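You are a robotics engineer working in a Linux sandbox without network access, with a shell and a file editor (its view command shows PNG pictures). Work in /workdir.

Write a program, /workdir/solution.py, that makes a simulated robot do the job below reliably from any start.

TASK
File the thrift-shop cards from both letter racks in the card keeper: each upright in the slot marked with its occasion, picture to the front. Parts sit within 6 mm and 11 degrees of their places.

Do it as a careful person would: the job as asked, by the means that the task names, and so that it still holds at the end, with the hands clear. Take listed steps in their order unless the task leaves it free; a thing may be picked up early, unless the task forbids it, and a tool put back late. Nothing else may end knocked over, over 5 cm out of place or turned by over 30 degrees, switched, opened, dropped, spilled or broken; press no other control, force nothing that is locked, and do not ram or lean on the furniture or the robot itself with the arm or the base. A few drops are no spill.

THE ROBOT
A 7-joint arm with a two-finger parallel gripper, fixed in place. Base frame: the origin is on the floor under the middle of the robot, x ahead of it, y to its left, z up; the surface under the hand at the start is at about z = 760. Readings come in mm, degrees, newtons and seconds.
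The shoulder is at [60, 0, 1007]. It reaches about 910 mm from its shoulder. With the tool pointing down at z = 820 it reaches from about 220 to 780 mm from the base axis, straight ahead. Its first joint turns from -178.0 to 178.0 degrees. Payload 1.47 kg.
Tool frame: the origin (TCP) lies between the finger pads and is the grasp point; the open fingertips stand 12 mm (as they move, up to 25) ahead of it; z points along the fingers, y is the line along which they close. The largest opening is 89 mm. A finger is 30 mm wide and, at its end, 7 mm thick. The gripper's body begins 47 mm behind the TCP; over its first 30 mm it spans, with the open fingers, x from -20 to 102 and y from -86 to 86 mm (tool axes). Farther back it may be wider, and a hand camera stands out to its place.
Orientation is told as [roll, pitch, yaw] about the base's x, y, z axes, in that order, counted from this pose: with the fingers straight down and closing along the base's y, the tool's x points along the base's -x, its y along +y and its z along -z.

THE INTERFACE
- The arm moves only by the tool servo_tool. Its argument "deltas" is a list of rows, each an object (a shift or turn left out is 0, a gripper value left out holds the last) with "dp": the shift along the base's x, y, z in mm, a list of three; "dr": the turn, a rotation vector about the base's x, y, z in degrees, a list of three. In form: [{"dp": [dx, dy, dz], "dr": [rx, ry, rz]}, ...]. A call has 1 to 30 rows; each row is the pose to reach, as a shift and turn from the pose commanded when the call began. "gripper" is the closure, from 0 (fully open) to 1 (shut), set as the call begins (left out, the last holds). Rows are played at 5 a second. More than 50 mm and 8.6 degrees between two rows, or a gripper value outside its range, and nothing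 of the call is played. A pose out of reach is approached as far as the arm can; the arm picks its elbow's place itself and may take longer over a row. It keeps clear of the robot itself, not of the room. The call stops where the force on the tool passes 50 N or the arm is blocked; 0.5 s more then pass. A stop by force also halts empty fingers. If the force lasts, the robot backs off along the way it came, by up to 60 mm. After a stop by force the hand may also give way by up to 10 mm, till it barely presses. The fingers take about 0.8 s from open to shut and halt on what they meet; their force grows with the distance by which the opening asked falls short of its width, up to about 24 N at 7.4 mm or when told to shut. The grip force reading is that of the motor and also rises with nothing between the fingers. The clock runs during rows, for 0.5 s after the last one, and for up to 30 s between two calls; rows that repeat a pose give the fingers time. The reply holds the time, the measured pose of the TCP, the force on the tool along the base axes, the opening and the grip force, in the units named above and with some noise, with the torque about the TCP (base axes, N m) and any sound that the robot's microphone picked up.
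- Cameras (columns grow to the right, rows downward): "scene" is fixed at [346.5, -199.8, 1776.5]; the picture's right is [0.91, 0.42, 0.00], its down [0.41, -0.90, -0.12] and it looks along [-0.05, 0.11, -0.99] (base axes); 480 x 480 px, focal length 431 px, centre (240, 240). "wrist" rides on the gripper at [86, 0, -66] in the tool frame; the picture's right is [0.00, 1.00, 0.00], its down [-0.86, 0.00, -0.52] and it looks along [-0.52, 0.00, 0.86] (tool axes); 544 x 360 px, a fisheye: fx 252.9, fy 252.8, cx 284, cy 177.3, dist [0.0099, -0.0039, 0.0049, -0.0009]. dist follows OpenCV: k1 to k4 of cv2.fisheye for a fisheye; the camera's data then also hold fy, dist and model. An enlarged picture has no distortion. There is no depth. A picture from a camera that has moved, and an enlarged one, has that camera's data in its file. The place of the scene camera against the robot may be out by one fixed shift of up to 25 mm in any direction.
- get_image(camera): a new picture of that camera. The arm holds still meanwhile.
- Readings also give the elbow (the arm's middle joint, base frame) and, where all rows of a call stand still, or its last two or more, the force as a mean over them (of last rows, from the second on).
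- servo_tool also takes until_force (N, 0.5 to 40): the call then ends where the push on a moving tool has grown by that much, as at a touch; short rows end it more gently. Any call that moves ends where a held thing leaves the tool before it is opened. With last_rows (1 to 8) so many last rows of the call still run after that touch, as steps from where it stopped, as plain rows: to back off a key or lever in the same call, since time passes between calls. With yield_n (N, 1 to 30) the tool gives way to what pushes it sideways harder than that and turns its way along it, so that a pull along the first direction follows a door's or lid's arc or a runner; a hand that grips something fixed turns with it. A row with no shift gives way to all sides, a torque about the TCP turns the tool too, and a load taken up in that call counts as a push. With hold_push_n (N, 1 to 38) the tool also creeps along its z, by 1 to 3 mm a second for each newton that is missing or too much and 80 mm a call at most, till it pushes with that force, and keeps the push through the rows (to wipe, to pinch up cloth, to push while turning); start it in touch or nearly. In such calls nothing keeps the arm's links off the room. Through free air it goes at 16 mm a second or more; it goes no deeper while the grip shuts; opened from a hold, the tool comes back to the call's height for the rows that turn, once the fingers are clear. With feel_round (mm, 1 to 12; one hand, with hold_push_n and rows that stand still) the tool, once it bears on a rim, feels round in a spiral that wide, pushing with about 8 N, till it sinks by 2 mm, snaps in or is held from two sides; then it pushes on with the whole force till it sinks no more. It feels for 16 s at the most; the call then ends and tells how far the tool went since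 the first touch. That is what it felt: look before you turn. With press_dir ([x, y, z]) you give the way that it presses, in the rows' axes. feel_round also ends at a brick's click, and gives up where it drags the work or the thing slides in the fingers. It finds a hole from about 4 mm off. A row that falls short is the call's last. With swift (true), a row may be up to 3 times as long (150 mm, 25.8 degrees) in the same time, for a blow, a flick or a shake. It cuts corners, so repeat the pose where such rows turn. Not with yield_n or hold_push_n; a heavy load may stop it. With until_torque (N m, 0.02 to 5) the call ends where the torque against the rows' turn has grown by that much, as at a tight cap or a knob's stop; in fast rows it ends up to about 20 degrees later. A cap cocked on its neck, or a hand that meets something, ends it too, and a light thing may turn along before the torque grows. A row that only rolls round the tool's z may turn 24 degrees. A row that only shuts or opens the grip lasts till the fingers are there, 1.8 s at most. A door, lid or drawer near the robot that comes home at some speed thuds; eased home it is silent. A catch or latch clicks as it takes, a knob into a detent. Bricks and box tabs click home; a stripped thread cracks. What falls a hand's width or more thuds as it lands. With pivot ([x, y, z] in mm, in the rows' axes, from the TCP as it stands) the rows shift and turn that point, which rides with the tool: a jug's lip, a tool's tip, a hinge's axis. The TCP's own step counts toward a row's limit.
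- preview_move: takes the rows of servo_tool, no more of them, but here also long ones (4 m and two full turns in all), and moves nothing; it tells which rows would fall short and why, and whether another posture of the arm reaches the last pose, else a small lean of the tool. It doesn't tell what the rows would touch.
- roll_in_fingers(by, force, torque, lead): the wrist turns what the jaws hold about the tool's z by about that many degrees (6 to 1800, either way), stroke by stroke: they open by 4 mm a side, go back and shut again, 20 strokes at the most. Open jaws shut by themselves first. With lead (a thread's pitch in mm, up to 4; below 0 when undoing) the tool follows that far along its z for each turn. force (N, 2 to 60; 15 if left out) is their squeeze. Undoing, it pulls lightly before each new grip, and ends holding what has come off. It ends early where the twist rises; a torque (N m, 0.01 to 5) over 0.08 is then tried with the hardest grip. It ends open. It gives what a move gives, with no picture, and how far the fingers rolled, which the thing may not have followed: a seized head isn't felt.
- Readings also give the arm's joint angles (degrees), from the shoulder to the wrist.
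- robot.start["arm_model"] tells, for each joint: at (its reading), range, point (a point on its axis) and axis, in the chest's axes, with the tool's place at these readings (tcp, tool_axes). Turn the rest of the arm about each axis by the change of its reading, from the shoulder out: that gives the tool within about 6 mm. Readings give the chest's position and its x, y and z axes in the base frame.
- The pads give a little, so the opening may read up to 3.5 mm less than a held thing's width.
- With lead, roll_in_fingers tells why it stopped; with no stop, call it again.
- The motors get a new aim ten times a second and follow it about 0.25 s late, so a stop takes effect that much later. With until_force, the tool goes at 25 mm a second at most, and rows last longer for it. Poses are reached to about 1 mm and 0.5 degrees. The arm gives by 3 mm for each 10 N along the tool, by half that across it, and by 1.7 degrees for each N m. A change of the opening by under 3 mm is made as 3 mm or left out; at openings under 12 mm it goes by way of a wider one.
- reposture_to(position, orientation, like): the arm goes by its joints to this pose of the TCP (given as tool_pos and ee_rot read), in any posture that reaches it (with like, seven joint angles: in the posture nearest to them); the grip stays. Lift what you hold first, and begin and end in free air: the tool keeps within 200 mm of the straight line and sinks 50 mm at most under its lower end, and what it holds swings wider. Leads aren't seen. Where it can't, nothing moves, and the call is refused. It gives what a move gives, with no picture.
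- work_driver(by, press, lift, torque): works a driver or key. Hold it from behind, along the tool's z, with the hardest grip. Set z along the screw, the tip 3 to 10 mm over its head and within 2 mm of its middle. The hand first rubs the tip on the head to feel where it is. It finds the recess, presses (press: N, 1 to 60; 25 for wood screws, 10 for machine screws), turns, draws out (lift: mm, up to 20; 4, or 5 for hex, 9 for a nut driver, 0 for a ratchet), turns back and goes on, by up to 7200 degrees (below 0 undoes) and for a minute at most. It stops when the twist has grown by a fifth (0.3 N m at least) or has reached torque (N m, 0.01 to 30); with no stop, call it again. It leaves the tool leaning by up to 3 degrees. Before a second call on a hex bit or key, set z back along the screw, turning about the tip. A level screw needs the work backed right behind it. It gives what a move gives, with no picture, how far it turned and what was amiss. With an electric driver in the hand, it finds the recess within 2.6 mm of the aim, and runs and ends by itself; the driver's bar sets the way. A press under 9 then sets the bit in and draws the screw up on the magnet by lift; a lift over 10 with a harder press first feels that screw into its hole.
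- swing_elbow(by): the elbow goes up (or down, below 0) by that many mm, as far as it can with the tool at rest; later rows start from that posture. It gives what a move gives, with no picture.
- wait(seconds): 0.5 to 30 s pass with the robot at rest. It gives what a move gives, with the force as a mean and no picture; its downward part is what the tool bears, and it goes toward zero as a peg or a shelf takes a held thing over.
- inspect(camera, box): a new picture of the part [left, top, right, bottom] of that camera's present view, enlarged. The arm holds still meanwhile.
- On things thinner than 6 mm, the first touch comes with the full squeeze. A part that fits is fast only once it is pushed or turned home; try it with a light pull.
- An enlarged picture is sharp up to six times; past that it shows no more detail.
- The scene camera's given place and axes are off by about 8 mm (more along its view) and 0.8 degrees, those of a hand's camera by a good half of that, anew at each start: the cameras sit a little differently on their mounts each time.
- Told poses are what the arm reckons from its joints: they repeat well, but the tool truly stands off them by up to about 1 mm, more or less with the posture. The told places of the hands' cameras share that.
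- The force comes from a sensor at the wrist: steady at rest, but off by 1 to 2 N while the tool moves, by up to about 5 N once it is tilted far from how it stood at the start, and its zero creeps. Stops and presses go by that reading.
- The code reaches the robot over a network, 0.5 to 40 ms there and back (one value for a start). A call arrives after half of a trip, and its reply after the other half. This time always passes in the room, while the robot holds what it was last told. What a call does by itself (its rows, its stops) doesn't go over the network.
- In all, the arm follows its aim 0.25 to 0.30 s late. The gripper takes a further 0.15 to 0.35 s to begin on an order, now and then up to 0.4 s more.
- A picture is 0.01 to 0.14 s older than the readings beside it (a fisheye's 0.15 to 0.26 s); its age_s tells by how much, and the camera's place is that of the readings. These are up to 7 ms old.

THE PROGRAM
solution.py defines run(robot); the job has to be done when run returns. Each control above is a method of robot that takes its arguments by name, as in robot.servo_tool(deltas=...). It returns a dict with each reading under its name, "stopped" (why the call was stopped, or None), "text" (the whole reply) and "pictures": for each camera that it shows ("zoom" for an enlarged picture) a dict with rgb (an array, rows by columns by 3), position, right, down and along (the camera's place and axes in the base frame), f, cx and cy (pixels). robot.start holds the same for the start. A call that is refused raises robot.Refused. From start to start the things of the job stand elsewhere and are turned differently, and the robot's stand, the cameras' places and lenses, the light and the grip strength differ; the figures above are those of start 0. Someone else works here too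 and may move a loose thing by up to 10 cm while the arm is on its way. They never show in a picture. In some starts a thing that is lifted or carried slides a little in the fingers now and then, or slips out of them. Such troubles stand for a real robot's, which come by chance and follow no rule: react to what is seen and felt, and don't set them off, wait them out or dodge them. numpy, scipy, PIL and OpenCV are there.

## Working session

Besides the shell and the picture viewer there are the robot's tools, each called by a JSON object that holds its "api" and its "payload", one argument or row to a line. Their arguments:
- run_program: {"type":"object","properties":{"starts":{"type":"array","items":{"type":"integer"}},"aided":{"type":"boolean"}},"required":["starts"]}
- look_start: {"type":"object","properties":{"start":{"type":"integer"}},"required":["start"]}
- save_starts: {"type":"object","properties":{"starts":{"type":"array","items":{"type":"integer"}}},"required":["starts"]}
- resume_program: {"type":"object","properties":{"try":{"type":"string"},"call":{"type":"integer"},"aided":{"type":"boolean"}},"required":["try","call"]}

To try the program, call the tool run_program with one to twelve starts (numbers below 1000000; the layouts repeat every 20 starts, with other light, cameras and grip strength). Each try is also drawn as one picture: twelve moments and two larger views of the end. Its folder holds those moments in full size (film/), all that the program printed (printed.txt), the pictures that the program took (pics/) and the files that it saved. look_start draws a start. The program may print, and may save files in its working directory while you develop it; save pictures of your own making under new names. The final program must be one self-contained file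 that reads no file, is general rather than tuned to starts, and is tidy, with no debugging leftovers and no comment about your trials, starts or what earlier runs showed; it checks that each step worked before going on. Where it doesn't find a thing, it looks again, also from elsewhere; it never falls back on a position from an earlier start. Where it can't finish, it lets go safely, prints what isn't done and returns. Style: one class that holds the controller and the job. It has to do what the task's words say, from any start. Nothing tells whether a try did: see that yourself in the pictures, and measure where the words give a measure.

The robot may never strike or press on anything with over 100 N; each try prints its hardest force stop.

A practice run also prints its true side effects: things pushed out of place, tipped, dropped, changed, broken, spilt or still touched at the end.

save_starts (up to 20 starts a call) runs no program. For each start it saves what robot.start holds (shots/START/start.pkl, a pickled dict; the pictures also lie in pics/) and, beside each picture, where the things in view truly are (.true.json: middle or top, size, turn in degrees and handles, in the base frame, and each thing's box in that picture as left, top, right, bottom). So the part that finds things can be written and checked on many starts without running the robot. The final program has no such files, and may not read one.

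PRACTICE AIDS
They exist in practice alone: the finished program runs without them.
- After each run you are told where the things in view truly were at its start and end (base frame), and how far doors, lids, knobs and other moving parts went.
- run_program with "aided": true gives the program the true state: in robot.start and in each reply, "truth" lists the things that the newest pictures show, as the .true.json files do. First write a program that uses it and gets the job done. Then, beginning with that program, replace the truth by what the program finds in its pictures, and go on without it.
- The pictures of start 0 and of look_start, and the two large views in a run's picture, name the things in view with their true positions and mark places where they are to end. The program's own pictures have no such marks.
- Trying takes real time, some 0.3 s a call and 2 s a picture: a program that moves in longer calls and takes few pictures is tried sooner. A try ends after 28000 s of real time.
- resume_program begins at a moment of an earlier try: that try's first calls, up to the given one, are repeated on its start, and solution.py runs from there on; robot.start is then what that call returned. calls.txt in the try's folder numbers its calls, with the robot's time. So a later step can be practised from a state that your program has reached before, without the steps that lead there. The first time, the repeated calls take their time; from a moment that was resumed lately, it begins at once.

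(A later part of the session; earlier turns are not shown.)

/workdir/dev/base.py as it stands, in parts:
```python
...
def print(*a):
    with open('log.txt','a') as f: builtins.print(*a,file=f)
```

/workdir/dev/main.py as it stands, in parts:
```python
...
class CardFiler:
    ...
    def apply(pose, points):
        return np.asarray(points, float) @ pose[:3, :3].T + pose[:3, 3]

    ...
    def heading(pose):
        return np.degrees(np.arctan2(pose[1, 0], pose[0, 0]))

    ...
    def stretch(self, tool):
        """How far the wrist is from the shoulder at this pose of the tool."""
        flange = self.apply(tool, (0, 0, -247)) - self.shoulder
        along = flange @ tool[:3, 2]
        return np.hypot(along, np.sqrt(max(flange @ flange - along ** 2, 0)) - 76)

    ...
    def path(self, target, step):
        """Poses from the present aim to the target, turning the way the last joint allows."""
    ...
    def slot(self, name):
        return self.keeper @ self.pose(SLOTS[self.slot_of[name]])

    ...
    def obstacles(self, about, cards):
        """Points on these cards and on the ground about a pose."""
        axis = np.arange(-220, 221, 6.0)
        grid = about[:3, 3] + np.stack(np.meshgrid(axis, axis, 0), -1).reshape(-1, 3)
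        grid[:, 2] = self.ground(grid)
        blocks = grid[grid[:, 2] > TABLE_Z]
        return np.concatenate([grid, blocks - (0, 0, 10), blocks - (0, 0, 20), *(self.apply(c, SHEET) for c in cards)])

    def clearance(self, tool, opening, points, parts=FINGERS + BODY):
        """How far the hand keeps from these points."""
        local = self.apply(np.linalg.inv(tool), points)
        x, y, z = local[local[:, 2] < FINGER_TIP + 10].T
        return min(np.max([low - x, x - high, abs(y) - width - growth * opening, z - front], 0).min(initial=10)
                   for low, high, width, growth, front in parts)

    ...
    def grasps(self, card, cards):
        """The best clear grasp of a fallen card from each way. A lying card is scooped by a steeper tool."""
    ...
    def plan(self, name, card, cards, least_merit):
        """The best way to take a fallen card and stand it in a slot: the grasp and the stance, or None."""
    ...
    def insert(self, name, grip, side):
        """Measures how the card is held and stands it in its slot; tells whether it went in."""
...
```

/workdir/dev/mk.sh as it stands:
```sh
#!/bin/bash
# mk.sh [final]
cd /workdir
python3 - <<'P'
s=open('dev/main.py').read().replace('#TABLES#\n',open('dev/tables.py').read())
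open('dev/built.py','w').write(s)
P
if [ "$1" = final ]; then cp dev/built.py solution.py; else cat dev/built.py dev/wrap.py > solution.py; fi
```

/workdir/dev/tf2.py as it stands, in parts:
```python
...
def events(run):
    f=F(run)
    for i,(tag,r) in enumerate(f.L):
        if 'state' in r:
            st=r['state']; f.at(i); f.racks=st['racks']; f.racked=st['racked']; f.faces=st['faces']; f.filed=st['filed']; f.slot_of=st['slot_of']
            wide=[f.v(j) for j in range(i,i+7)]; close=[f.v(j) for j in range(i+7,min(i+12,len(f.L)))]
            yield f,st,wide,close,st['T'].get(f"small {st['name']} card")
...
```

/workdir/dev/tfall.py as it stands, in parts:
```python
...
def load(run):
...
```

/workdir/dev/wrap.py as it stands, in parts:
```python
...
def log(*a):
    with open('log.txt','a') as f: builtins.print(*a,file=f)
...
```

```bash
cd /workdir && sed -n 760,1250p dev/main.py
```

```text
                poses = np.array([self.turned(seat, pivot, seat[:3, 1] * lean) for lean in leans])
                cards.append(poses[np.argmax(self.rate_outlines(views, poses, []) - abs(leans - usual) / 200)])
        return cards

    def fallen_guesses(self, views, name, cards):
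        """The likeliest poses of a card other than the standing ones, each with its score."""
        poses = self.corner_poses(self.find_lines(views, cards))
        poses = poses[np.argsort(-self.rate_outlines(views, poses, []))[:5000]]
        outlines = self.rate_outlines(views, poses, cards)
        taken, guesses = [self.apply(card, MIDDLE) for card in cards], []
        for index in np.argsort(-outlines):
            middle = self.apply(poses[index], MIDDLE)
            if len(guesses) < 50 and all(np.linalg.norm(middle - other) > 6 for other in taken):
                taken.append(middle)
                guesses.append((outlines[index] + self.orient(views, poses[index], name, cards)[0], index))
        return [self.fit_fallen(views, poses[index], name, cards) for _, index in sorted(guesses, reverse=True)[:5]]

    def settle(self, card):
        """A card that seems to lie all but flat on the ground, laid flat on it; any other stays."""
        middle = self.apply(card, MIDDLE)
        level = self.ground(middle) + 0.5
        if abs(self.apply(card, CORNERS)[:, 2] - level).max() > 5:
            return card
        turn = np.degrees(np.cross(card[:3, 0], (0, 0, np.sign(card[2, 0]))))
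        return self.raised(self.turned(card, middle, turn), level - middle[2])

    def find_fallen(self, name, point):
        """Looks for a card about a point: its pose and those of the standing cards, or None."""
        area = self.apply(self.pose((*point[:2], TABLE_Z + 70), (0, 0, self.heading(self.keeper))),
                          [(back, left, 0) for back in (-150, 150) for left in (-150, 150)])
        views = self.look_around(point, 260, area, WIDE_VIEWS)
        cards = self.standing_cards(views)
        for _, card in sorted(self.fallen_guesses(views, name, cards), key=lambda guess: -guess[0])[:2]:
            close = self.look_around(self.apply(card, MIDDLE), 160, self.apply(card, CORNERS), CLOSE_VIEWS)
            score, card = self.fit_fallen(close, card, name, cards)
            if score > 0.65:
                return self.settle(card), cards
        return None

    # ----------------------------------------------------------------- planning

    def slot(self, name):
        return self.keeper @ self.pose(SLOTS[self.slot_of[name]])

    def seat_of(self, card):
        """Where a card that leans in a slot would stand upright in its middle; any other stays."""
        corners = self.apply(card, CORNERS)
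        if abs(card[2, 0]) > 0.2 or (self.ground(corners) - corners[:, 2]).max() < RACK_DEPTH / 2:
            return card
        normal = self.unit(card[:3, 0] * (1, 1, 0))
        pivot = corners[np.argmin(corners[:, 2])] + self.uphill(card) * RACK_DEPTH / 2
        return self.turned(card, pivot, np.degrees(np.cross(card[:3, 0], normal)))

    def uphill(self, card):
        return self.unit((0, 0, 1) - card[2, 0] * card[:3, 0])

    def astride(self, card, seat, grip):
        """The grip's pose on the seat, shifted to where the card leans."""
        return self.pose(self.apply(card - seat, grip[:3, 3])) @ seat @ grip

    def choose_grip(self, seat, name, side):
        """The plainest grip with which the arm reaches both the card's seat and its slot, or None."""
        for offset, slant in GRIPS:
            grip = self.grip_pose(side, offset, slant)
            poses = (seat @ self.pose((RACK_LEAN, 0, DRAW)) @ grip, self.raised(self.slot(name), 45) @ grip)
            if max(map(self.stretch, poses)) <= REACH + 6:
                self.note("grip", offset, slant)
                return grip
        return None

    def obstacles(self, about, cards):
        """Points on these cards and on the ground about a pose."""
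        axis = np.arange(-220, 221, 6.0)
        grid = about[:3, 3] + np.stack(np.meshgrid(axis, axis, 0), -1).reshape(-1, 3)
        grid[:, 2] = self.ground(grid)
        blocks = grid[grid[:, 2] > TABLE_Z]
        return np.concatenate([grid, blocks - (0, 0, 10), blocks - (0, 0, 20), *(self.apply(c, SHEET) for c in cards)])

    def clearance(self, tool, opening, points, parts=FINGERS + BODY):
        """How far the hand keeps from these points."""
        local = self.apply(np.linalg.inv(tool), points)
        x, y, z = local[local[:, 2] < FINGER_TIP + 10].T
        return min(np.max([low - x, x - high, abs(y) - width - growth * opening, z - front], 0).min(initial=10)
                   for low, high, width, growth, front in parts)

    def edge_grips(self):
        """Grips all round a card: the frame in the middle of the pinch, its depth and its area."""
        for angle in range(-180, 180, 15):
            frame = self.pose(MIDDLE, (angle, 0, 0))
            _, across, out = self.apply(np.linalg.inv(frame), SHEET).T
            for offset, depth in itertools.product(range(-70, 71, 10), (11, 16, 24, 33)):
                strip = out[abs(across - offset) < 15]
                area = 16 * np.count_nonzero(strip > strip.max(initial=-99) - depth + 2)
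                if area > 170:
                    yield angle, frame @ self.pose((0, offset, strip.max() - depth / 2)), depth, area

    def grasps(self, card, cards):
        """The best clear grasp of a fallen card from each way. A lying card is scooped by a steeper tool."""
        seat, lying = self.seat_of(card), abs(card[2, 0]) > 0.7
        points, sheet = self.obstacles(card, cards), self.apply(card, SHEET)
        best = {}
        for (angle, frame, depth, area), side, scoop in itertools.product(
                self.edge_grips(), (1, -1), (0, 15, 30, 45) if lying else (0,)):
            hand = self.pose((0, 0, FINGER_TIP - depth / 2 + GRIP_DEPTH - CARD_HEIGHT)) @ self.grip_pose(side)
            astride = self.astride(card, seat, frame @ self.pose(turn=(0, np.sign(card[2, 0]) * scoop, 0)) @ hand)
            if astride[2, 2] > -0.6 or self.stretch(astride) > REACH + 6:
                continue
            opening = 10 + depth * np.sin(np.radians(scoop))
            pinch = self.raised(astride, 12) if scoop else seat @ frame @ hand
            ahead = astride @ self.pose((0, 0, -DRAW))
            room = min(self.clearance(astride, opening, points), self.clearance(astride, opening, sheet, BODY))
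            if room > 1.5:
                room = min(room, self.clearance(pinch, opening, points),
                           *(self.clearance(self.raised(ahead, rise), opening, sheet) for rise in (0, 25, 50)))
            merit = min(room, 5) + min(area, 600) / 150 - scoop / 15 - 3 * astride[2, 2] - self.random.random() / 2
            if room > 1.5 and merit > best.get((angle, side, scoop), {"merit": -99})["merit"]:
                best[angle, side, scoop] = dict(merit=merit, grip=frame @ hand, scoop=scoop, opening=opening,
                                                astride=astride, pinch=pinch, angle=angle, depth=depth, room=room,
                                                pull=2 * MIDDLE if lying else DRAW * self.uphill(seat))
        return list(best.values())

    def stances(self, name, turn):
        """Where a card can stand, turned so far in its plane: a place on a slot's floor and its pose there."""
        if turn == 0:
            yield self.slot(name), np.eye(4)
            return
        taken = [self.slot_of[other] for other in self.filed]
        free = [index for index in range(len(SLOTS)) if index not in taken]
        for index, facing, sign in itertools.product(free, (0, 180), (1, -1)):
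            card = self.pose(turn=(0, 0, facing)) @ self.pose(turn=(sign * turn, 0, 0))
            corners = self.apply(card, CORNERS)
            low = corners[:2].mean(0) + (0, 0, -CARD_HEIGHT) if turn == 180 else corners[np.argmin(corners[:, 2])]
            way = 0 if turn == 180 else np.sign(corners[:, 1].mean() - low[1])
            left = way * (SLOT_LENGTH / 2 - KEEPER_DEPTH / np.tan(np.radians(abs(90 - turn) - 2)))
            if way * SLOTS[index, 1] >= 0 or (index + 6) % 12 in free:
                yield self.keeper @ self.pose(SLOTS[index] + (0, left, 0)), self.pose(-low) @ card

    def choose_stance(self, name, grip, turns, points):
        """The first of these turns at which the hand can stand a card in a slot: it, the place and the hold."""
        for turn in turns:
            options = [(self.clearance(place @ card @ grip, RELEASE_OPENING + 4, points) - self.random.random(),
                        place, card @ grip) for place, card in self.stances(name, turn)
                       if (card @ grip)[2, 2] < -0.6 and self.stretch(place @ card @ grip) < REACH]
            for room, place, hold in sorted(options, key=lambda option: -option[0])[:4]:
                if room > 1.5 and self.reaches(place @ hold):
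                    return turn, place, hold
        return None

    def plan(self, name, card, cards, least_merit):
        """The best way to take a fallen card and stand it in a slot: the grasp and the stance, or None."""
        points, best = self.obstacles(self.keeper, cards), (-99, None)
        grasps = [grasp for grasp in self.grasps(card, cards) if grasp["merit"] > least_merit]
        for grasp in sorted(grasps, key=lambda grasp: abs(grasp["angle"]) / 15 - grasp["merit"]):
            turns = [turn for turn in STANCES[bool(grasp["scoop"]):] if grasp["merit"] - turn / 15 > best[0]]
            ahead = grasp["astride"] @ self.pose((0, 0, -DRAW))
            if turns and self.reaches(ahead, grasp["astride"], self.pose(grasp["pull"]) @ grasp["pinch"]):
                stance = self.choose_stance(name, grasp["grip"], turns, points)
                if stance:
                    best = (grasp["merit"] - stance[0] / 15, (grasp, stance))
        return best[1]

    # ---------------------------------------------------------------------- job

    def look_at_card(self, top, side, back, left, up):
        """A picture of a standing card, with the TCP this far from the middle of its top edge."""
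        tool = top @ self.pose((back, side * left, up + GRIP_DEPTH - CARD_HEIGHT)) @ self.grip_pose(side)
        self.travel(self.within_reach(tool, top[:3, 3]), gripper=1 - PICK_OPENING / FULL_OPENING)
        return self.look(self.apply(top, CORNERS * (1, 1, 0.83) - (5, 0, 0.83 * CARD_HEIGHT)), margin=25)

    def examine(self, top, side, play):
        """Looks at a standing card from the front and from above: its pose and its occasion, or None."""
        views = [self.look_at_card(top, side, -70, -25, 95), self.look_at_card(top, side, 0, 0, 60)]
        card, scores = self.fit_card(views, top, side, play)
        title = scores[-1, 0] > 0.2 and self.read_title(views[0], card)
        if not title:
            return None
        name, left = title
        card = card @ self.pose((0, left, 0))
        self.faces.setdefault(name, self.print_on(views[0], card))
        return card, name

    def let_go(self):
        self.set_opening(max(RELEASE_OPENING, self.reading["opening"]))
        self.move(self.aim @ self.pose((0, 0, -DRAW)), 8)

    def pick(self, astride, pinch, opening, pull, force):
        """Goes astride a card, pinches it and draws it out; tells whether it is in the hand."""
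        self.set_opening(opening)
        if (self.move(astride @ self.pose((0, 0, -DRAW)), 10, until_force=4) and self.move(astride, 5, until_force=3)
                and self.move(pinch, 4)):
            unloaded = self.reading["ft_force"][2]
            self.set_opening(0)
            drawn = self.reading["opening"] > 0.25 and self.move(self.pose(pull) @ pinch, 5, until_force=force)
            if drawn and self.holding() and unloaded - self.reading["ft_force"][2] < 2:
                return True
            if self.holding():
                self.move(pinch, 3, until_force=6)
        self.let_go()
        return False

    def carry(self, card, hold, **options):
        """Takes the held card's foot to a pose; tells whether it got there, still held."""
        return self.holding() and self.move(self.within_reach(card @ hold, card[:3, 3]), **options) and self.holding()

    def carry_over(self, place, hold):
        """Takes the held card up, clear of all others, and over a place."""
        return (self.carry(self.at_height(self.aim @ np.linalg.inv(hold), CARRY_HEIGHT), hold)
                and self.carry(self.at_height(place, CARRY_HEIGHT), hold))

    def stand(self, place, hold):
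        """Feels the held card down into a slot and leaves it against the back wall; tells whether it went in."""
        if (self.carry_over(place, hold) and self.carry(self.raised(place, 80), hold, step=5, until_force=3)
                and self.carry(self.raised(place, KEEPER_DEPTH + 10), hold, step=5, until_force=3)
                and self.move(self.raised(place, 6) @ hold, 2, until_force=2.5)):
            self.move(self.raised(place, -8) @ hold, 1, until_force=2)
        if not self.holding():
            return False
        gap = (np.linalg.inv(place) @ self.tool() @ np.linalg.inv(hold))[2, 3]
        self.note("depth", gap)
        if gap > 13:
            self.move(self.raised(self.aim, 15))
            return False
        rest = place @ self.pose((2, 0, gap), (0, 0.6, 0)) @ hold
        self.play([self.raised(self.aim, 1.5)] * 2 + [self.raised(rest, 1.5)] * 2 + [self.raised(rest, 0.3)] * 2)
        self.let_go()
        return True

    def swing_over(self, place, hold):
        """Lifts the held card high and turns it as it is to stand at a place."""
        return all(self.holding() and self.move(pose) for pose in (self.above(self.aim), self.above(place @ hold)))

    def put_aside(self, name, grip, cards):
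        """Stands a card that is still held on a corner in a free slot, or else lays it on the keeper."""
        stance = self.holding() and self.choose_stance(name, grip, STANCES[1:], self.obstacles(self.keeper, cards))
        if stance and self.swing_over(*stance[1:]) and self.stand(*stance[1:]):
            return
        if self.holding():
            self.move(self.at_height(self.aim, 0), 5, until_force=2.5)
        self.let_go()

    def insert(self, name, grip, side):
        """Measures how the card is held and stands it in its slot; tells whether it went in."""
        hold = grip
        for nudge in (0, 0, 2, -2, 4, -4):
            if not self.carry_over(self.keeper @ self.pose((0, side * 35, 0)), grip):
                break
            self.check_keeper(side)
            self.note("keeper", self.keeper)
            seen = self.measure_hold(grip, side)
            hold = hold if seen is None else seen
            if self.stand(self.slot(name) @ self.pose((0, nudge, 0)), hold):
                return True
        return False

    def straighten(self, card, name, side):
        """Pushes a leaning card's top to just past upright with the open fingers."""
        grip = self.pose((0, 0, GRIP_DEPTH + FINGER_TIP - 9)) @ self.grip_pose(side)
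        slot = self.slot(name)
        lean = self.apply(np.linalg.inv(slot) @ card, 2 * MIDDLE)[0]
        start, end = (slot @ self.pose((back, 0, 0)) @ grip
                      for back in (lean, -np.sign(lean) * (RELEASE_OPENING / 2 + 3)))
        self.set_opening(RELEASE_OPENING)
        if self.move(self.raised(start, 20)) and self.move(start, 4, until_force=2):
            self.move(end, 2, until_force=3)
        self.move(self.raised(self.aim, DRAW), 8)

    def check_filed(self, name):
        """Tells whether this occasion's card stands in its slot, and straightens it if it leans."""
        side = 1 if self.reading["joint angles"][6] < 0 else -1
        slot = self.slot(name)
        self.filed.discard(name)
        for attempt in range(3):
            card, title = self.examine(self.top_of(slot), side, 14) or (None, None)
            if title != name:
                self.filed.discard(name)
                return False
            self.filed.add(name)
            lean = self.apply(np.linalg.inv(slot) @ card, 2 * MIDDLE)[0]
            self.note("lean", lean)
            if abs(lean) < 7.5 or attempt == 2:
                return True
            self.straighten(card, name, side)

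    def retrieve(self, name, points):
        """Finds a card that went astray near one of these points and files it; tells whether it is filed."""
        for _ in range(12):
            found = next(filter(None, (self.find_fallen(name, point) for point in points)), None)
            if not found:
                return False
            card, cards = found
            points = [self.apply(card, MIDDLE), self.keeper[:3, 3]]
            if np.linalg.norm(self.apply(card - self.slot(name), CORNERS), axis=1).max() < 16:
                return self.check_filed(name)
            plan = self.plan(name, card, cards, SURE_MERIT)
            if not plan and self.shove(name, card, cards):
                continue
            plan = plan or self.plan(name, card, cards, 0)
            if not plan:
                return False
            grasp, (turn, place, hold) = plan
            self.note("plan", {k: grasp[k] for k in ("merit", "angle", "depth", "room", "scoop")}, turn, place)
            self.travel(self.above(grasp["astride"] @ self.pose((0, 0, -DRAW))))
            if self.pick(grasp["astride"], grasp["pinch"], grasp["opening"], grasp["pull"], 8):
                stood = self.swing_over(place, hold) and any(self.stand(place @ self.pose((0, nudge, 0)), hold)
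                                                             for nudge in (0, 3, -3, 6, -6))
                if not stood:
                    self.put_aside(name, grasp["grip"], cards)
                points.insert(0, self.aim[:3, 3])
                if turn == 0 and self.check_filed(name):
                    return True
            self.move(self.above(self.aim))
        return False

    def shoves(self, card, points):
        """Clear pushes on a lying card's edges: the tool's first pose, the shift and whether the tip has ground."""
        for length, angle, side in itertools.product((20, 35, 55, 80, 110), 90 * self.random.permutation(4), (1, -1)):
            frame = card @ self.pose(MIDDLE, (angle, 0, 0))
            edge = self.apply(frame, (0, 0, -(CARD_WIDTH if angle % 180 else CARD_HEIGHT) / 2))
            lane = self.pose(edge, (0, 0, np.degrees(np.arctan2(frame[1, 2], frame[0, 2]))))
            shift = lane[:3, 0] * length
            track = self.ground(self.apply(lane, [[(ahead, left, 0) for left in (-13, 0, 13)]
                                                  for ahead in range(-9, length, 5)])).max(1)
            tip = max(track.max(), edge[2] - 6)
            tool = lane @ self.pose((-12, 0, tip - edge[2] + FINGER_TIP))
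            tool[:3, :3] = lane[:3, :3] @ self.grip_pose(side)[:3, :3]
            middle = self.apply(frame, (0, 0, length + 12))
            swept = [abs(self.apply(np.linalg.inv(frame), points - (0, 0, 6) - shift * share)) for share in (0.5, 1)]
            size = abs(self.apply(self.pose(turn=(angle, 0, 0)), CORNERS[2] - MIDDLE)) + (3, 0, 0)
            grounded = track[0] == tip
            if (abs(card[2, 0]) > 0.9 and tip < edge[2] + (2 if grounded else -4) and middle[2] - self.ground(middle) < 10
                    and not any((near < size).all(1).any() for near in swept)
                    and all(self.clearance(self.pose(shift * share + (0, 0, 4)) @ tool, 0, points) > 2
                            for share in (0, 0.5, 1))):
                yield tool, shift, grounded

    def shove(self, name, card, cards):
        """Pushes a lying card till it juts out to be scooped; tells whether there was a way."""
        for tool, shift, grounded in self.shoves(card, self.obstacles(card, cards)):
            if self.reaches(tool, self.pose(shift) @ tool) and self.plan(name, self.pose(shift) @ card, cards, SURE_MERIT):
                self.note("shove", shift, grounded)
                self.travel(self.above(tool), gripper=1.0)
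                if self.move(self.raised(tool, 8), 10, until_force=4):
                    self.move(self.raised(tool, -5 if grounded else 1.5), 1, until_force=1.5)
                    self.play(self.path(self.pose(shift + 5.5 * self.unit(shift)) @ self.aim, 3),
                              **({"hold_push_n": 2} if grounded else {"until_force": 3}))
                self.aim = self.tool()
                self.move(self.raised(self.pose(-3 * self.unit(shift)) @ self.aim, 3))
                self.move(self.above(self.aim))
                return True
        return False

    def file_card(self, card, name, side):
        """Takes a card from its rack to its slot; tells whether all went as planned."""
        seat = self.seat_of(card)
        grip = self.choose_grip(seat, name, side)
        if grip is None:
            return False
        self.racked[side] = [other for other in self.racked.get(side, [])
                             if np.linalg.norm(other[:3, 3] - seat[:3, 3]) > RACK_PITCH / 2]
        if not self.pick(self.astride(card, seat, grip), seat @ grip, PICK_OPENING, (0, 0, DRAW), 3):
            seen = self.examine(self.top_of(seat) @ self.pose((RACK_LEAN / 2, 0, 0)), side, 20)
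            if not seen or seen[1] != name:
                self.retrieve(name, [seat[:3, 3]])
            return False
        if not self.insert(name, grip, side):
            self.put_aside(name, grip, [self.slot(other) for other in self.filed])
        points = [self.aim[:3, 3], self.keeper[:3, 3], seat[:3, 3]]
        if self.check_filed(name):
            return True
        self.retrieve(name, points)
        return False

    def missing(self):
        return [name for name in TITLES if name not in self.filed]

    def empty_rack(self, place, side):
        """Files the cards that stand about a place, and looks afresh after each setback."""
        setbacks = [0] * len(RACK_TOPS)
        while self.missing():
            for step, (score, top) in enumerate(self.survey(place, side)):
                if score < 0.1 or setbacks[step] >= 3 or not self.missing():
                    continue
                seen = self.examine(top, side, 6)
                if (seen or score > 0.35) and not (seen and self.file_card(*seen, side)):
                    setbacks[step] += 1
                    break
            else:
                return

    def run(self):
        if not self.find_keeper():
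            print("Not done: the card keeper was not found.")
            return
        for back, left in RACK_PLACES:
            places = [(self.keeper @ self.pose((back, side * left, 0)), side) for side in (1, -1)]
            places = [(place, 1 if self.bearing(place) < self.heading(self.keeper) else -1) for place, _ in places]
            places.sort(key=lambda place: np.linalg.norm(place[0][:3, 3] - self.shoulder))
            if self.missing():
                self.survey(*places[1])
            for place in places:
                self.empty_rack(*place)
        for name in sorted(self.filed, key=self.slot_of.get):
            if not self.check_filed(name):
                self.retrieve(name, [self.slot(name)[:3, 3]])
        self.travel(self.overlook(self.keeper, 90 if self.reading["joint angles"][6] > 0 else -90, 280))
        print("Not filed: " + ", ".join(self.missing()) if self.missing() else "All cards are filed.")


def run(robot):
    CardFiler(robot).run()
```

```bash
cd /workdir && cat dev/wrap.py && cat dev/drop.py && cat dev/edit.py && cat dev/rec.sh dev/mv.sh && cat dev/tf2.py && ls runs | tail -30
```

```text
# ---- development logging ----
import builtins, pickle, traceback
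np.set_printoptions(precision=2, suppress=True, linewidth=250)
def log(*a):
    with open('log.txt','a') as f: builtins.print(*a,file=f)
class Dev(CardFiler):
    def __init__(s,r):
        CardFiler.__init__(s,r); s.pics=[]; s.T={}; s.up(r.start); s.cur=None
    def up(s,r):
        for t in r.get('truth',[]): s.T[t['name']]=t
    def note(s,*a):
        log('   ',*[ (np.r_[x[:3,3],s.heading(x)] if getattr(x,'shape',0)==(4,4) else (x.ravel() if hasattr(x,'ravel') else x)) for x in a])
    def look(s,points,margin=12):
        import sys
        tag=sys._getframe(1).f_code.co_name
        real=s.robot; got=[]
        class P:
            def inspect(_,**k): got.append(real.inspect(**k)); return got[-1]
        s.robot=P()
        try: v=CardFiler.look(s,points,margin)
        finally: s.robot=real
        r=got[0]; s.up(r)
        s.pics.append((f'{tag} {s.cur}',dict(pictures=dict(r['pictures']),truth=r.get('truth'),err=s.mount_error,tool=s.tool(),keeper=s.keeper,points=np.array(points),args={k:x for k,x in sys._getframe(1).f_locals.items() if k in('top','side','hold','card','level','guess','name')})))
        return v
    def play(s,poses,**o):
        ok=CardFiler.play(s,poses,**o); r=s.reading
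        e=np.linalg.inv(poses[-1])@s.tool()
        with open('moves.txt','a') as f: builtins.print(r['time'],len(poses),o,r['tool_pos'],r['ee_rot'],'err',e[:3,3],Rotation.from_matrix(e[:3,:3]).as_rotvec(degrees=True),r['ft_force'],r['opening'],r['joint angles'],round(s.stretch(poses[-1])),r['stopped'],file=f)
        if not ok and not('as much as was asked' in str(r['stopped']) and o.get('until_force')==2): log('  STOP',r['time'],r['tool_pos'],o,str(r['stopped'])[:90])
        return ok
    def calibrate(s,g,si):
        ok=CardFiler.calibrate(s,g,si)
        log('calib',ok,[len(x[2]) for x in si],s.mount_error[:3,3],Rotation.from_matrix(s.mount_error[:3,:3]).as_rotvec(degrees=True),s.T.get('card keeper',{}).get('centre')); 
        if ok: s.note('keeper',s.keeper)
        return ok
    def examine(s,top,side,play):
        s.cur=None; r=CardFiler.examine(s,top,side,play); s.cur=r and r[1]
        s.pics[-1][1]['found']=r
        if s.T and r:
            card=r[0]; c=s.apply(card,(0,0,63.5)); t=min((t for k,t in s.T.items() if k.startswith('small')),key=lambda t:np.linalg.norm(c-t['centre']))
            tn=t['name'][6:-5]; log('card',r[1],'' if tn==r[1] else 'WRONG '+tn,'err',(c-t['centre'])@card[:3,:3],round(s.heading(card)-t['yaw']-90,1))
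        else: log('card',s.cur)
        return r

    def measure_hold(s,hold,side):
        h=CardFiler.measure_hold(s,hold,side)
        t=s.T.get(f'small {s.cur} card')
        if t and h is not None:
            c=s.tool()@np.linalg.inv(h); log('    holderr',(s.apply(c,(0,0,63.5))-t['centre'])@c[:3,:3],t['tilt'],round(float(np.degrees(np.arccos(min(1,c[2,2])))),1))
        return h
    def find_fallen(s,name,point):
        s.cur=name; n=len(s.pics); log('find_fallen',name,s.reading['time'],np.array(point))
        st=dict(racks=dict(s.racks),racked=dict(s.racked),faces=dict(s.faces),filed=set(s.filed),slot_of=s.slot_of,name=name,point=point)
        r=CardFiler.find_fallen(s,name,point); st['result']=r; st['T']=dict(s.T); s.pics[n][1]['state']=st
        t=s.T.get(f'small {name} card')
        if t: log('  FALLEN',name,'true',s.apply(np.linalg.inv(s.keeper),t['centre']),t['tilt'],'err',r and (s.apply(r[0],MIDDLE)-t['centre'])@r[0][:3,:3],r and round(float(np.degrees(np.arccos(min(1,r[0][2,2])))),1))
        else: log('  FALLEN',name,r and s.apply(np.linalg.inv(s.keeper)@r[0],MIDDLE))
        return r
    def retrieve(s,name,points):
        ok=CardFiler.retrieve(s,name,points); log('RETRIEVE',name,ok,s.reading['time']); return ok
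    def pick(s,*a):
        ok=CardFiler.pick(s,*a)
        if not ok: log('  PICK failed',s.reading['time'])
        return ok
    def straighten(s,*a):
        log('  STRAIGHTEN'); return CardFiler.straighten(s,*a)
    def check_filed(s,name):
        ok=CardFiler.check_filed(s,name); t=s.T.get(f'small {name} card')
        if t:
            K=s.T['card keeper']; k=s.pose(K['centre'],(0,0,K['yaw']+90))
            log('  FILED',name,ok,s.apply(np.linalg.inv(k),t['centre'])[:2]-SLOTS[s.slot_of[name],:2],t['tilt'],t['foot_top_z'],'bias',getattr(s,'b',None))
        else: log('  FILED',name,ok)
        return ok
def run(robot):
    d=Dev(robot)
    try: d.run()
    except Exception: log(traceback.format_exc()); raise
    finally: pickle.dump(d.pics,open('log.pkl','wb')); log('done',len(d.filed),d.reading['time'])

# ---- development: forced drops ----
import random
class Dropped(BaseException): pass
class Drop(Dev):
    def insert(s,name,grip,side):
        s.count=getattr(s,'count',0)+1
        if s.count not in s.when: return Dev.insert(s,name,grip,side)
        rnd=s.rnd
        now=s.aim@np.linalg.inv(grip)
        places=[s.at_height(now,CARRY_HEIGHT),s.at_height(s.keeper@s.pose((0,side*35,0)),CARRY_HEIGHT),s.at_height(s.slot(name),CARRY_HEIGHT),s.raised(s.slot(name),45)]
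        leg=rnd.choices(range(4),[2,5,2,1])[0]
        for p in places[:leg]: s.carry(p,grip)
        p=places[leg]; rows=s.path(s.within_reach(p@grip,p[:3,3]),40)
        k=rnd.randrange(len(rows))
        if k>1: s.play(rows[:k-1])
        s.play(rows[max(k-1,0):k+2]+[rows[min(k+1,len(rows)-1)]]*2,gripper=1-9/89)
        s.robot.wait(seconds=1.0)
        s.play([s.aim]*4,gripper=1.0)
        log('DROP',s.count,name,'leg',leg,k,len(rows),'time',s.reading['time'])
        s.dropped=name
        return False
    def retrieve(s,name,points):
        ok=Dev.retrieve(s,name,points)
        if STOP_AFTER and name==getattr(s,'dropped',None):
            s.move(s.above(s.aim)); raise Dropped
        return ok
STOP_AFTER=True
def run(robot):
    d=Drop(robot); d.rnd=random.Random(int(np.asarray(robot.start['pictures']['scene']['rgb']).sum()))
    d.when=[d.rnd.randint(1,11)]
    try: d.run()
    except Dropped: pass
    except Exception: log(traceback.format_exc()); raise
    finally: pickle.dump(d.pics,open('log.pkl','wb')); log('done',len(d.filed),d.reading['time'])
import re
class Ed:
    def __init__(e,p='/workdir/dev/main.py'): e.p=p; e.s=open(p).read()
    def sub(e,a,b):
        assert e.s.count(a)==1,(e.s.count(a),a); e.s=e.s.replace(a,b)
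    def method(e,name,new):
        m=re.search(r'    def '+name+r'\(.*?(?=\n    def |\n    @static|\n    # ---|\n\ndef run)',e.s,re.S); assert m,name
        e.s=e.s[:m.start()]+(new.strip('\n')+'\n' if new else '')+e.s[m.end()+(0 if new else 1):]
    def save(e): open(e.p,'w').write(e.s)
for r in "$@"; do echo "## $r"; sed -n '/^DROP\|left the tool\|PICK/,$p' $r/log.txt | grep -v "    fallen\|  fit \|  title\|  pinch\|  foot\|holderr\|  keeper\|^card\|  grip\|  rack\|  lean\|  hold" | sed 's/np.float64(\([0-9]*\.[0-9]\)[0-9]*)/\1/g; s/stopped in row//; s/; the commanded.*//; s/: the force on the tool changed by as much as was asked//' | cut -c1-170; done
awk -v a=$2 -v b=$3 '$1>=a && $1<=b' $1/moves.txt | sed "s/'until_force'/uf/; s/'gripper': \(....\)[0-9]*/g\1/; s/err \[[^]]*\] \[[^]]*\]//; s/stopped in row//; s/; the commanded.*//; s/: the force on the tool changed by as much as was asked//" | cut -c1-${4:-200}
import time
from off import *
class F(Off):
    def reaches(s,*poses): return all(s.stretch(p)<=REACH+8 for p in poses)
def events(run):
    f=F(run)
    for i,(tag,r) in enumerate(f.L):
        if 'state' in r:
            st=r['state']; f.at(i); f.racks=st['racks']; f.racked=st['racked']; f.faces=st['faces']; f.filed=st['filed']; f.slot_of=st['slot_of']
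            wide=[f.v(j) for j in range(i,i+7)]; close=[f.v(j) for j in range(i+7,min(i+12,len(f.L)))]
            yield f,st,wide,close,st['T'].get(f"small {st['name']} card")
def draw(f,v,cards,lines=()):
    i=v['rgb'][...,::-1].astype(np.uint8).copy()
    for l in lines: p=f.project(v,l); cv2.line(i,tuple(p[0].astype(int)),tuple(p[1].astype(int)),(255,0,0),1)
    for k,c in enumerate(cards): cv2.polylines(i,[f.project(v,f.apply(c,[(0,-44.5,0),(0,44.5,0),(0,44.5,127),(0,0,127),(0,0,117),(0,0,127),(0,-44.5,127)])).round().astype(np.int32)],True,(0,255,0) if k==0 else (0,0,255),1)
    return i

def face_of(f,name,upto):
    i=[i for i,(tag,r) in enumerate(f.L[:upto]) if r.get('found') and r['found'][1]==name][0]
    return f.print_on(f.v(i-1),f.L[i][1]['found'][0])
if __name__=='__main__':
  for run in sys.argv[1:]:
    if '011' in run:
        import tfall
        f,st,t=tfall.load(run); E=[(f,st,f.views,None,t)]
    else: E=itertools.islice(events(run),1)
    for f,st,wide,close,t in E:
        name=st['name']; f.faces[name]=face_of(f,name,9999); t0=time.time()
        cards=f.standing_cards(wide); f.notes=[]; G=sorted(f.fallen_guesses(wide,name,cards),key=lambda g:-g[0])
        c=G[0][1]
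        print(run[5:],name,round(time.time()-t0),'tilt',round(np.degrees(np.arccos(c[2,2]))),t['tilt'],[(round(float(n[2]),2),round(float(n[3]),2),round(float(np.linalg.norm(n[1]-t['centre'])))) for n in sorted(f.notes,key=lambda n:-n[2]-n[3])],end=' ')
        if close: f.fit_fallen(close,c,name,cards); n=f.notes[-1]; print('close',round(n[2],2),round(n[3],2),n[1]-t['centre'],end='')
        print(flush=True)
011_start44
011_start45
011_start46
011_start47
011_start48
011_start49
011_start50
011_start51
012_start0
013_start0
014_start41
014_start42
014_start43
014_start44
014_start45
014_start49
015_start41
015_start43
015_start44
015_start46
015_start47
015_start50
016_start41
017_start41
018_start41
018_start47
018_start50
018_start52
018_start53
018_start54
```

```bash
cd /workdir && cat dev/sum.py dev/sf.py dev/off.py; ls runs/018_start47; du -sh runs; df -h /workdir | tail -1; nproc
```

```text
import re,sys,numpy as np
for run in sys.argv[1:]:
    T=open(run+'/log.txt').read()
    F=np.array([[float(m[1]),float(m[2])] for m in re.finditer(r'FILED .* True \[\s*(\S+)\s+(\S+)\s*\]',T)]).reshape(-1,2)
    H=[round(float(m[1])) for m in re.finditer(r'hold \[\s*(\S+)',T) if float(m[1])>1.5]
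    lost=[m[1] for m in re.finditer(r'STOP (\S+ \[.*?\]).*left the tool',T)]
    print(run[5:],T.strip().split('\n')[-1],'off',np.abs(F).max(0) if len(F) else '','slides',H,'lost',lost,'retries',len(re.findall(r'depth \[(1[2-9]|[2-9]\d)',T)),'surveys',T.count('rack ['),'none',T.count('card None'),'blocked',T.count('blocked'),'WRONG'*T.count('WRONG'),'grips',set(re.findall(r'grip (\d+ \d+)',T))-{'0 0'} or '','Traceback'*T.count('Traceback'))
import sys,pickle,cv2,numpy as np,re
sys.path.insert(0,'dev')
# sf.py regex cols scale max run...
rx,cols,sc,mx=sys.argv[1],int(sys.argv[2]),float(sys.argv[3]),int(sys.argv[4])
ims=[]
for run in sys.argv[5:]:
    k=0
    for t,r in pickle.load(open(run+'/log.pkl','rb')):
        if re.search(rx,t) and k<mx:
            k+=1
            for c in r['pictures'].values():
                i=cv2.resize(c['rgb'][...,::-1],None,fx=sc,fy=sc,interpolation=cv2.INTER_AREA).copy(); cv2.putText(i,run.split('start')[-1]+' '+t,(5,15),0,0.45,(0,255,0),1); ims.append(i)
W=max(i.shape[1] for i in ims);rows=[]
for k in range(0,len(ims),cols):
    g=ims[k:k+cols]; H=max(i.shape[0] for i in g)
    r=np.zeros((H,W*cols,3),np.uint8)
    for j,i in enumerate(g): r[:i.shape[0],j*W:j*W+i.shape[1]]=i
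    rows.append(r)
cv2.imwrite('pics/m.png',np.vstack(rows))
import sys,pickle,glob; sys.path.insert(0,'dev')
from built import *
np.set_printoptions(precision=2,suppress=True,linewidth=200)
class Rb:
    def __init__(s,n): s.start=pickle.load(open(f'shots/{int(n)%20}/start.pkl','rb'))
class Off(CardFiler):
    def __init__(s,run):
        CardFiler.__init__(s,Rb(run.split('start')[-1])); s.L=pickle.load(open(run+'/log.pkl','rb')); s.notes=[]; s.run_=run
    def at(s,i):
        s.i=i; t,r=s.L[i]; s.mount_error=r['err']; s.keeper=r['keeper']; s._tool=r['tool']; s.notes=[]; return r
    def tool(s): return getattr(s,'_tool',None) if hasattr(s,'_tool') else CardFiler.tool(s)
    def v(s,i): return s.view(s.L[i][1]['pictures']['zoom'],s.L[i][1]['err'])
    def look(s,*a,**k): s.i+=1; return s.v(s.i-1)
    def note(s,*a): s.notes.append(a)
    def idx(s,tag): return [i for i,(t,r) in enumerate(s.L) if t.startswith(tag)]
    def truth(s,i): return {t['name']:t for t in (s.L[i][1]['truth'] or [])}
calls.txt
film
film.png
log.pkl
log.txt
moves.txt
pics
printed.txt
solution.py
6.7G	runs
/dev/vda        252G  8.1G   74G  10% /
2
```

```bash
cd /workdir && bash dev/rec.sh runs/018_start47 | head -60; echo; bash dev/rec.sh runs/018_start52 | head -40
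```

```text
## runs/018_start47
DROP 1 wedding leg 1 6 8 time 62.9
  FILED wedding False [  -5.4  -106.24] 90 [792.0, 793.0] bias None
find_fallen wedding 70.1 [ 342.96  406.92 1105.01]
  FALLEN wedding true [ 39.88 -53.98  -0.31] 90 err [-0.81 -0.19 -0.19] 90.0
    shove [14.27 14.01  0.  ] [ True]
  STOP 125.6 [380.4, 319.6, 815.8] {'until_force': 1.5}  9
find_fallen wedding 131.5 [434.   371.73 792.81]
  FALLEN wedding true [ 51.9  -53.25  -0.31] 90 err [-0.81 -0.76 -0.05] 90.0
    plan {'merit': 6.6, 'angle': 75, 'depth': 24, 'room': 4.6, 'scoop': 45} 45 [304.5  424.28 768.01  44.88]
    depth [1.27]
find_fallen wedding 227.3 [303.61 430.84 960.07]
  FALLEN wedding true [ 35.99 109.35  -0.31] 90 err [-0.81  2.52 -0.28] 90.0
    shove [-78.69 -76.86  -0.  ] [ True]
  STOP 312.0 [354.8, 521.8, 815.7] {'until_force': 1.5}  9
find_fallen wedding 324.6 [314.4  483.04 792.81]
  FALLEN wedding true [-77.15 110.52  -0.31] 90 err [-0.81 -0.57  0.6 ] 90.0
    plan {'merit': 7.4, 'angle': -90, 'depth': 16, 'room': 7.9, 'scoop': 45} 45 [283.24 403.11 768.01  44.88]
  STOP 418.0 [324.7, 362.4, 854.8] {'until_force': 2.5}  15
    depth [9.41]
find_fallen wedding 426.0 [348.83 341.7  886.61]
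  FALLEN wedding true [-38.92  90.81  45.69] 60 err [ 0.03 -0.48 -0.3 ] 59.5
    plan {'merit': 11.9, 'angle': -60, 'depth': 33, 'room': 7.7, 'scoop': 0} 45 [304.5  424.28 768.01  44.88]
    depth [-0.68]
find_fallen wedding 515.3 [308.96 425.22 942.04]
  FALLEN wedding true [-9.92 84.5  40.69] 67 err [-0.04  1.23 -0.67] 67.0
    plan {'merit': 11.9, 'angle': -75, 'depth': 33, 'room': 9.0, 'scoop': 0} 45 [452.07 361.12 768.01  44.88]
    depth [0.24]
find_fallen wedding 617.8 [408.44 409.43 880.79]
  FALLEN wedding true [ 50.55 -84.37  41.69] 67 err [ 0.12 -1.67 -0.17] 66.9
    plan {'merit': 11.9, 'angle': -75, 'depth': 33, 'room': 9.9, 'scoop': 0} 45 [325.76 445.45 768.01  44.88]
    depth [-1.3]
find_fallen wedding 718.2 [379.21 396.16 872.47]
  FALLEN wedding true [20.48 86.69 41.69] 66 err [ 0.24  0.29 -0.68] 65.4
    plan {'merit': 11.9, 'angle': -75, 'depth': 33, 'room': 10.0, 'scoop': 0} 45 [357.33 328.71 768.01  44.88]
    depth [-0.27]
find_fallen wedding 811.7 [395.52 295.09 895.62]
  FALLEN wedding true [-39.39 -20.21  41.69] 66 err [-0.03 -0.24  0.49] 65.9
    plan {'merit': 11.9, 'angle': -75, 'depth': 33, 'room': 10.0, 'scoop': 0} 45 [261.98 381.95 768.01  44.88]
    depth [0.19]
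find_fallen wedding 896.0 [269.26 380.   939.42]
  FALLEN wedding true [-69.31  82.96  40.69] 68 err [ 0.58 -0.29  0.12] 67.6
    plan {'merit': 11.9, 'angle': -75, 'depth': 24, 'room': 10.0, 'scoop': 0} 45 [336.07 307.54 768.01  44.88]
    depth [0.23]
find_fallen wedding 984.5 [351.92 297.01 940.47]
  FALLEN wedding true [-69.09 -18.86  42.69] 65 err [-0.01 -0.31 -0.38] 64.9
    plan {'merit': 11.9, 'angle': -75, 'depth': 33, 'room': 10.0, 'scoop': 0} 45 [378.59 349.88 768.01  44.88]
    depth [-0.64]
find_fallen wedding 1068.2 [385.87 347.94 938.59]
  FALLEN wedding true [ -9.68 -24.39  40.69] 68 err [-0.49 -1.01  0.33] 68.2
    plan {'merit': 11.9, 'angle': -75, 'depth': 33, 'room': 10.0, 'scoop': 0} 45 [421.1  392.21 768.01  44.88]
    depth [0.55]
RETRIEVE wedding False 1155.2
done 0 1156.4

## runs/018_start52
DROP 5 new baby leg 2 0 3 time 274.5
  FILED new baby False [45.92 69.83] 90 [760.0, 799.0] bias None
find_fallen new baby 281.8 [ 520.91  427.82 1104.85]
  FALLEN new baby true [120.76 121.59 -13.52] 90 err [-0.16  0.08  0.53] 89.5
    plan {'merit': 6.6, 'angle': -90, 'depth': 11, 'room': 5.4, 'scoop': 30} 45 [571.87 340.61 768.22  45.01]
  PICK failed 351.8
find_fallen new baby 354.0 [507.62 554.37 779.18]
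  FALLEN new baby true [124.29 122.3  -13.52] 90 err [-0.28  1.07  0.13] 89.8
    plan {'merit': 6.8, 'angle': -105, 'depth': 16, 'room': 7.6, 'scoop': 30} 60 [526.14 471.17 768.22  45.01]
  PICK failed 423.9
find_fallen new baby 426.1 [509.31 556.52 779.73]
  FALLEN new baby true [129.24 123.   -14.52] 90 err [-0.26  0.73  0.43] 90.1
    plan {'merit': 6.4, 'angle': -105, 'depth': 11, 'room': 5.6, 'scoop': 30} 60 [554.73 357.75 768.22  45.01]
  PICK failed 494.3
find_fallen new baby 496.4 [512.29 560.97 778.53]
  FALLEN new baby true [132.07 123.   -14.52] 91 err [1.3  0.95 0.54] 90.2
    plan {'merit': 6.5, 'angle': -105, 'depth': 11, 'room': 5.1, 'scoop': 30} 60 [554.73 357.75 768.22  45.01]
  STOP 569.9 [523.7, 388.0, 1083.3] {}  8: the held thing left the tool
find_fallen new baby 575.0 [ 542.26  362.28 1115.22]
  STOP 607.7 [667.6, 547.3, 1001.5] {}  14: the arm was blocked (forearm on something outside)
  STOP 610.3 [686.9, 569.3, 1022.1] {}  4: the arm was blocked (forearm on something outside)
  STOP 612.2 [710.0, 579.4, 1043.0] {}  4: the arm was blocked (forearm on something outside)
  STOP 614.2 [723.2, 592.9, 1018.4] {'gripper': 0.0} None
  STOP 617.8 [738.9, 600.8, 998.2] {'gripper': 0.0} None
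  STOP 618.7 [739.0, 600.9, 997.2] {'gripper': 0.0} None
  FALLEN new baby true [203.46 -34.69 -24.52] 86 err [0.46 0.12 0.23] 85.7
RETRIEVE new baby False 628.0
done 4 634.0
```

```bash
cd /workdir && cat > dev/leans.py <<'E'
import pickle,sys,glob,numpy as np,collections
best=collections.defaultdict(list)
for run in sorted(glob.glob('runs/010_*'))+sorted(glob.glob('runs/009_*'))+sorted(glob.glob('runs/018_*')):
    L=pickle.load(open(run+'/log.pkl','rb'))
    d=collections.defaultdict(float)
    for t,r in L:
        k=t.split()[0]; d[k]=max(d[k],np.degrees(np.arccos(-r['tool'][2,2])))
    print(run[5:],{k:round(v) for k,v in d.items()})
E
python3 dev/leans.py
```

```text
010_start21 {'sight_keeper': 20, 'survey': 0, 'look_at_card': 0, 'check_keeper': 0, 'find_pinch': 0, 'find_foot': 0}
010_start24 {'sight_keeper': 20, 'survey': 0, 'look_at_card': 0, 'check_keeper': 0, 'find_pinch': 0, 'find_foot': 0}
010_start25 {'sight_keeper': 20, 'survey': 0, 'look_at_card': 0, 'check_keeper': 0, 'find_pinch': 0, 'find_foot': 0}
010_start27 {'sight_keeper': 20, 'survey': 1, 'look_at_card': 1, 'check_keeper': 0, 'find_pinch': 0, 'find_foot': 0}
010_start29 {'sight_keeper': 20, 'survey': 17, 'look_at_card': 0, 'check_keeper': 0, 'find_pinch': 0, 'find_foot': 0}
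010_start31 {'sight_keeper': 20, 'survey': 24, 'look_at_card': 2, 'check_keeper': 0, 'find_pinch': 0, 'find_foot': 0}
010_start32 {'sight_keeper': 20, 'survey': 19, 'look_at_card': 7, 'check_keeper': 20, 'find_pinch': 20, 'find_foot': 20}
010_start33 {'sight_keeper': 20, 'survey': 0, 'look_at_card': 1, 'check_keeper': 0, 'find_pinch': 0, 'find_foot': 0}
010_start35 {'sight_keeper': 20, 'survey': 6, 'look_at_card': 1, 'check_keeper': 0, 'find_pinch': 0, 'find_foot': 0}
010_start37 {'sight_keeper': 20, 'survey': 13, 'look_at_card': 3, 'check_keeper': 0, 'find_pinch': 0, 'find_foot': 0}
010_start38 {'sight_keeper': 20, 'survey': 1, 'look_at_card': 0, 'check_keeper': 0, 'find_pinch': 0, 'find_foot': 0}
010_start39 {'sight_keeper': 20, 'survey': 16, 'look_at_card': 8, 'check_keeper': 8, 'find_pinch': 8, 'find_foot': 8}
009_start10 {'sight_keeper': 20, 'survey': 17, 'look_at_card': 10, 'check_keeper': 20, 'find_pinch': 20, 'find_foot': 20}
009_start16 {'sight_keeper': 20, 'survey': 16, 'look_at_card': 10, 'check_keeper': 15, 'find_pinch': 15, 'find_foot': 15}
009_start2 {'sight_keeper': 20, 'survey': 17, 'look_at_card': 12, 'check_keeper': 20, 'find_pinch': 20, 'find_foot': 20}
009_start3 {'sight_keeper': 20, 'survey': 0, 'look_at_card': 0, 'check_keeper': 0, 'find_pinch': 0, 'find_foot': 0}
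009_start6 {'sight_keeper': 20, 'survey': 0, 'look_at_card': 0, 'check_keeper': 0, 'find_pinch': 0, 'find_foot': 0}
009_start8 {'sight_keeper': 20, 'survey': 0, 'look_at_card': 0, 'check_keeper': 0, 'find_pinch': 0, 'find_foot': 0}
018_start41 {'sight_keeper': 20, 'survey': 0, 'look_at_card': 0, 'check_keeper': 0, 'find_pinch': 0, 'find_foot': 0, 'look_around': 0}
018_start47 {'sight_keeper': 20, 'survey': 2, 'look_at_card': 0, 'look_around': 7}
018_start50 {'sight_keeper': 20, 'survey': 17, 'look_at_card': 0, 'check_keeper': 0, 'find_pinch': 0, 'find_foot': 0, 'look_around': 37}
018_start52 {'sight_keeper': 20, 'survey': 16, 'look_at_card': 1, 'check_keeper': 0, 'find_pinch': 0, 'find_foot': 0, 'look_around': 71}
018_start53 {'sight_keeper': 20, 'survey': 0, 'look_at_card': 0, 'check_keeper': 0, 'find_pinch': 0, 'find_foot': 0, 'look_around': 0}
018_start54 {'sight_keeper': 20, 'survey': 2, 'look_at_card': 0, 'check_keeper': 0, 'find_pinch': 0, 'find_foot': 0, 'look_around': 0}/workdir/dev/leans.py:7: RuntimeWarning: invalid value encountered in arccos
  k=t.split()[0]; d[k]=max(d[k],np.degrees(np.arccos(-r['tool'][2,2])))
```

```bash
cd /workdir && bash dev/mk.sh && cat > dev/t47.py <<'E'
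import sys; sys.path.insert(0,'dev')
from tf2 import *
for k,(f,st,wide,close,t) in enumerate(events('runs/018_start47')):
    if k not in (4,5,6): continue
    card,cards=st['result']; name=st['name']
    print(k,f.apply(np.linalg.inv(f.keeper),card[:3,3]),(np.linalg.inv(f.keeper)@card)[:3,:3].ravel())
    pts=f.obstacles(f.keeper,cards)
    for g in sorted(f.grasps(card,cards),key=lambda g:abs(g['angle'])):
        h=f.slot(name)@g['grip']
        print('  ',g['angle'],round(g['merit'],1),g['depth'],'down',round(g['astride'][2,2],2),'slot z',round(h[2,2],2),'stretch',round(f.stretch(h)),'clear',round(f.clearance(h,17,pts),1),'head',round(f.heading(g['astride'])),round(f.heading(h)))
    p=f.plan(name,card,cards,5); print(p and (p[0]['angle'],p[1][0]))
E
python3 dev/t47.py; grep -n preview runs/018_start47/calls.txt | sed -n 60,75p | cut -c1-400
```

```text
4 [-42.49  36.17  12.92] [-0.99  0.09  0.05  0.   -0.51  0.86  0.1   0.86  0.51]
   -15 10.6 33 down -0.72 slot z -0.97 stretch 514 clear 3.9 head -45 135
   -30 11.4 33 down -0.87 slot z -0.87 stretch 534 clear -7.6 head -45 135
   -30 8.8 24 down -0.87 slot z -0.87 stretch 535 clear 3.2 head 135 -45
   -45 11.8 33 down -0.97 slot z -0.71 stretch 555 clear -34.6 head -45 135
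   -45 11.8 33 down -0.97 slot z -0.71 stretch 555 clear -32.6 head 135 -45
   -60 12.0 33 down -1.0 slot z -0.5 stretch 579 clear -15.3 head -45 135
   -60 12.0 33 down -1.0 slot z -0.5 stretch 579 clear -32.3 head 135 -45
   -75 11.9 33 down -0.96 slot z -0.26 stretch 605 clear -45.9 head -45 135
   -75 11.9 24 down -0.96 slot z -0.26 stretch 604 clear -39.8 head 135 -45
   -90 11.6 33 down -0.86 slot z -0.0 stretch 614 clear -36.5 head -45 135
   -90 11.5 24 down -0.86 slot z -0.0 stretch 634 clear -42.1 head 135 -45
   -105 11.1 24 down -0.7 slot z 0.26 stretch 665 clear -45.5 head -45 -45
   -105 11.1 24 down -0.7 slot z 0.26 stretch 646 clear -42.1 head 135 135
(-45, 0)
5 [-12.28  25.01  16.74] [-0.99  0.1   0.04 -0.   -0.39  0.92  0.11  0.91  0.39]
   -30 11.0 33 down -0.8 slot z -0.87 stretch 534 clear -7.6 head -45 135
   -45 11.6 33 down -0.93 slot z -0.71 stretch 553 clear -7.6 head -45 135
   -45 11.6 33 down -0.93 slot z -0.71 stretch 556 clear -22.6 head 135 -45
   -60 12.0 33 down -0.99 slot z -0.5 stretch 578 clear -24.3 head -45 135
   -60 11.9 33 down -0.99 slot z -0.5 stretch 573 clear -12.3 head 135 -45
   -75 12.0 33 down -0.99 slot z -0.26 stretch 599 clear -40.6 head -45 135
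   -75 12.0 33 down -0.99 slot z -0.26 stretch 598 clear -40.6 head 135 -45
   -90 11.8 33 down -0.92 slot z -0.0 stretch 616 clear -35.6 head -45 135
   -90 11.7 33 down -0.92 slot z -0.0 stretch 612 clear -35.6 head 135 -45
   -105 11.4 24 down -0.79 slot z 0.26 stretch 646 clear -42.1 head -45 -45
   -105 11.3 33 down -0.79 slot z 0.26 stretch 655 clear -41.8 head 135 135
(-60, 45)
6 [ 48.21 -26.5   15.18] [ 1.    0.08  0.04  0.    0.39 -0.92 -0.08  0.92  0.39]
   -30 10.0 24 down -0.8 slot z -0.87 stretch 538 clear -7.6 head 135 135
   -45 11.7 33 down -0.93 slot z -0.71 stretch 555 clear -24.6 head 135 135
   -45 11.7 33 down -0.93 slot z -0.71 stretch 555 clear -32.6 head -45 -45
   -60 12.0 33 down -0.99 slot z -0.5 stretch 573 clear -7.6 head 135 135
   -60 12.0 33 down -0.99 slot z -0.5 stretch 578 clear -40.6 head -45 -45
   -75 12.0 33 down -0.99 slot z -0.26 stretch 603 clear -45.9 head 135 135
   -75 11.9 33 down -0.99 slot z -0.26 stretch 600 clear -40.8 head -45 -45
   -90 11.7 24 down -0.92 slot z -0.0 stretch 626 clear -33.6 head 135 135
   -90 11.7 33 down -0.92 slot z -0.0 stretch 608 clear -37.7 head -45 -45
   -105 11.4 33 down -0.79 slot z 0.26 stretch 633 clear -42.0 head 135 -45
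   -105 11.3 24 down -0.79 slot z 0.26 stretch 642 clear -42.1 head -45 135
(-75, 45)
286:286 466.6 s preview_move
287:287 466.7 s preview_move
288:288 466.7 s preview_move
289:289 466.8 s preview_move
290:290 466.8 s preview_move
291:291 466.8 s preview_move
292:292 466.8 s preview_move
293:293 466.9 s preview_move
294:294 466.9 s preview_move
338:338 557.7 s preview_move
339:339 557.8 s preview_move
340:340 557.8 s preview_move
341:341 557.8 s preview_move
342:342 557.8 s preview_move
343:343 557.9 s preview_move
344:344 557.9 s preview_move
```

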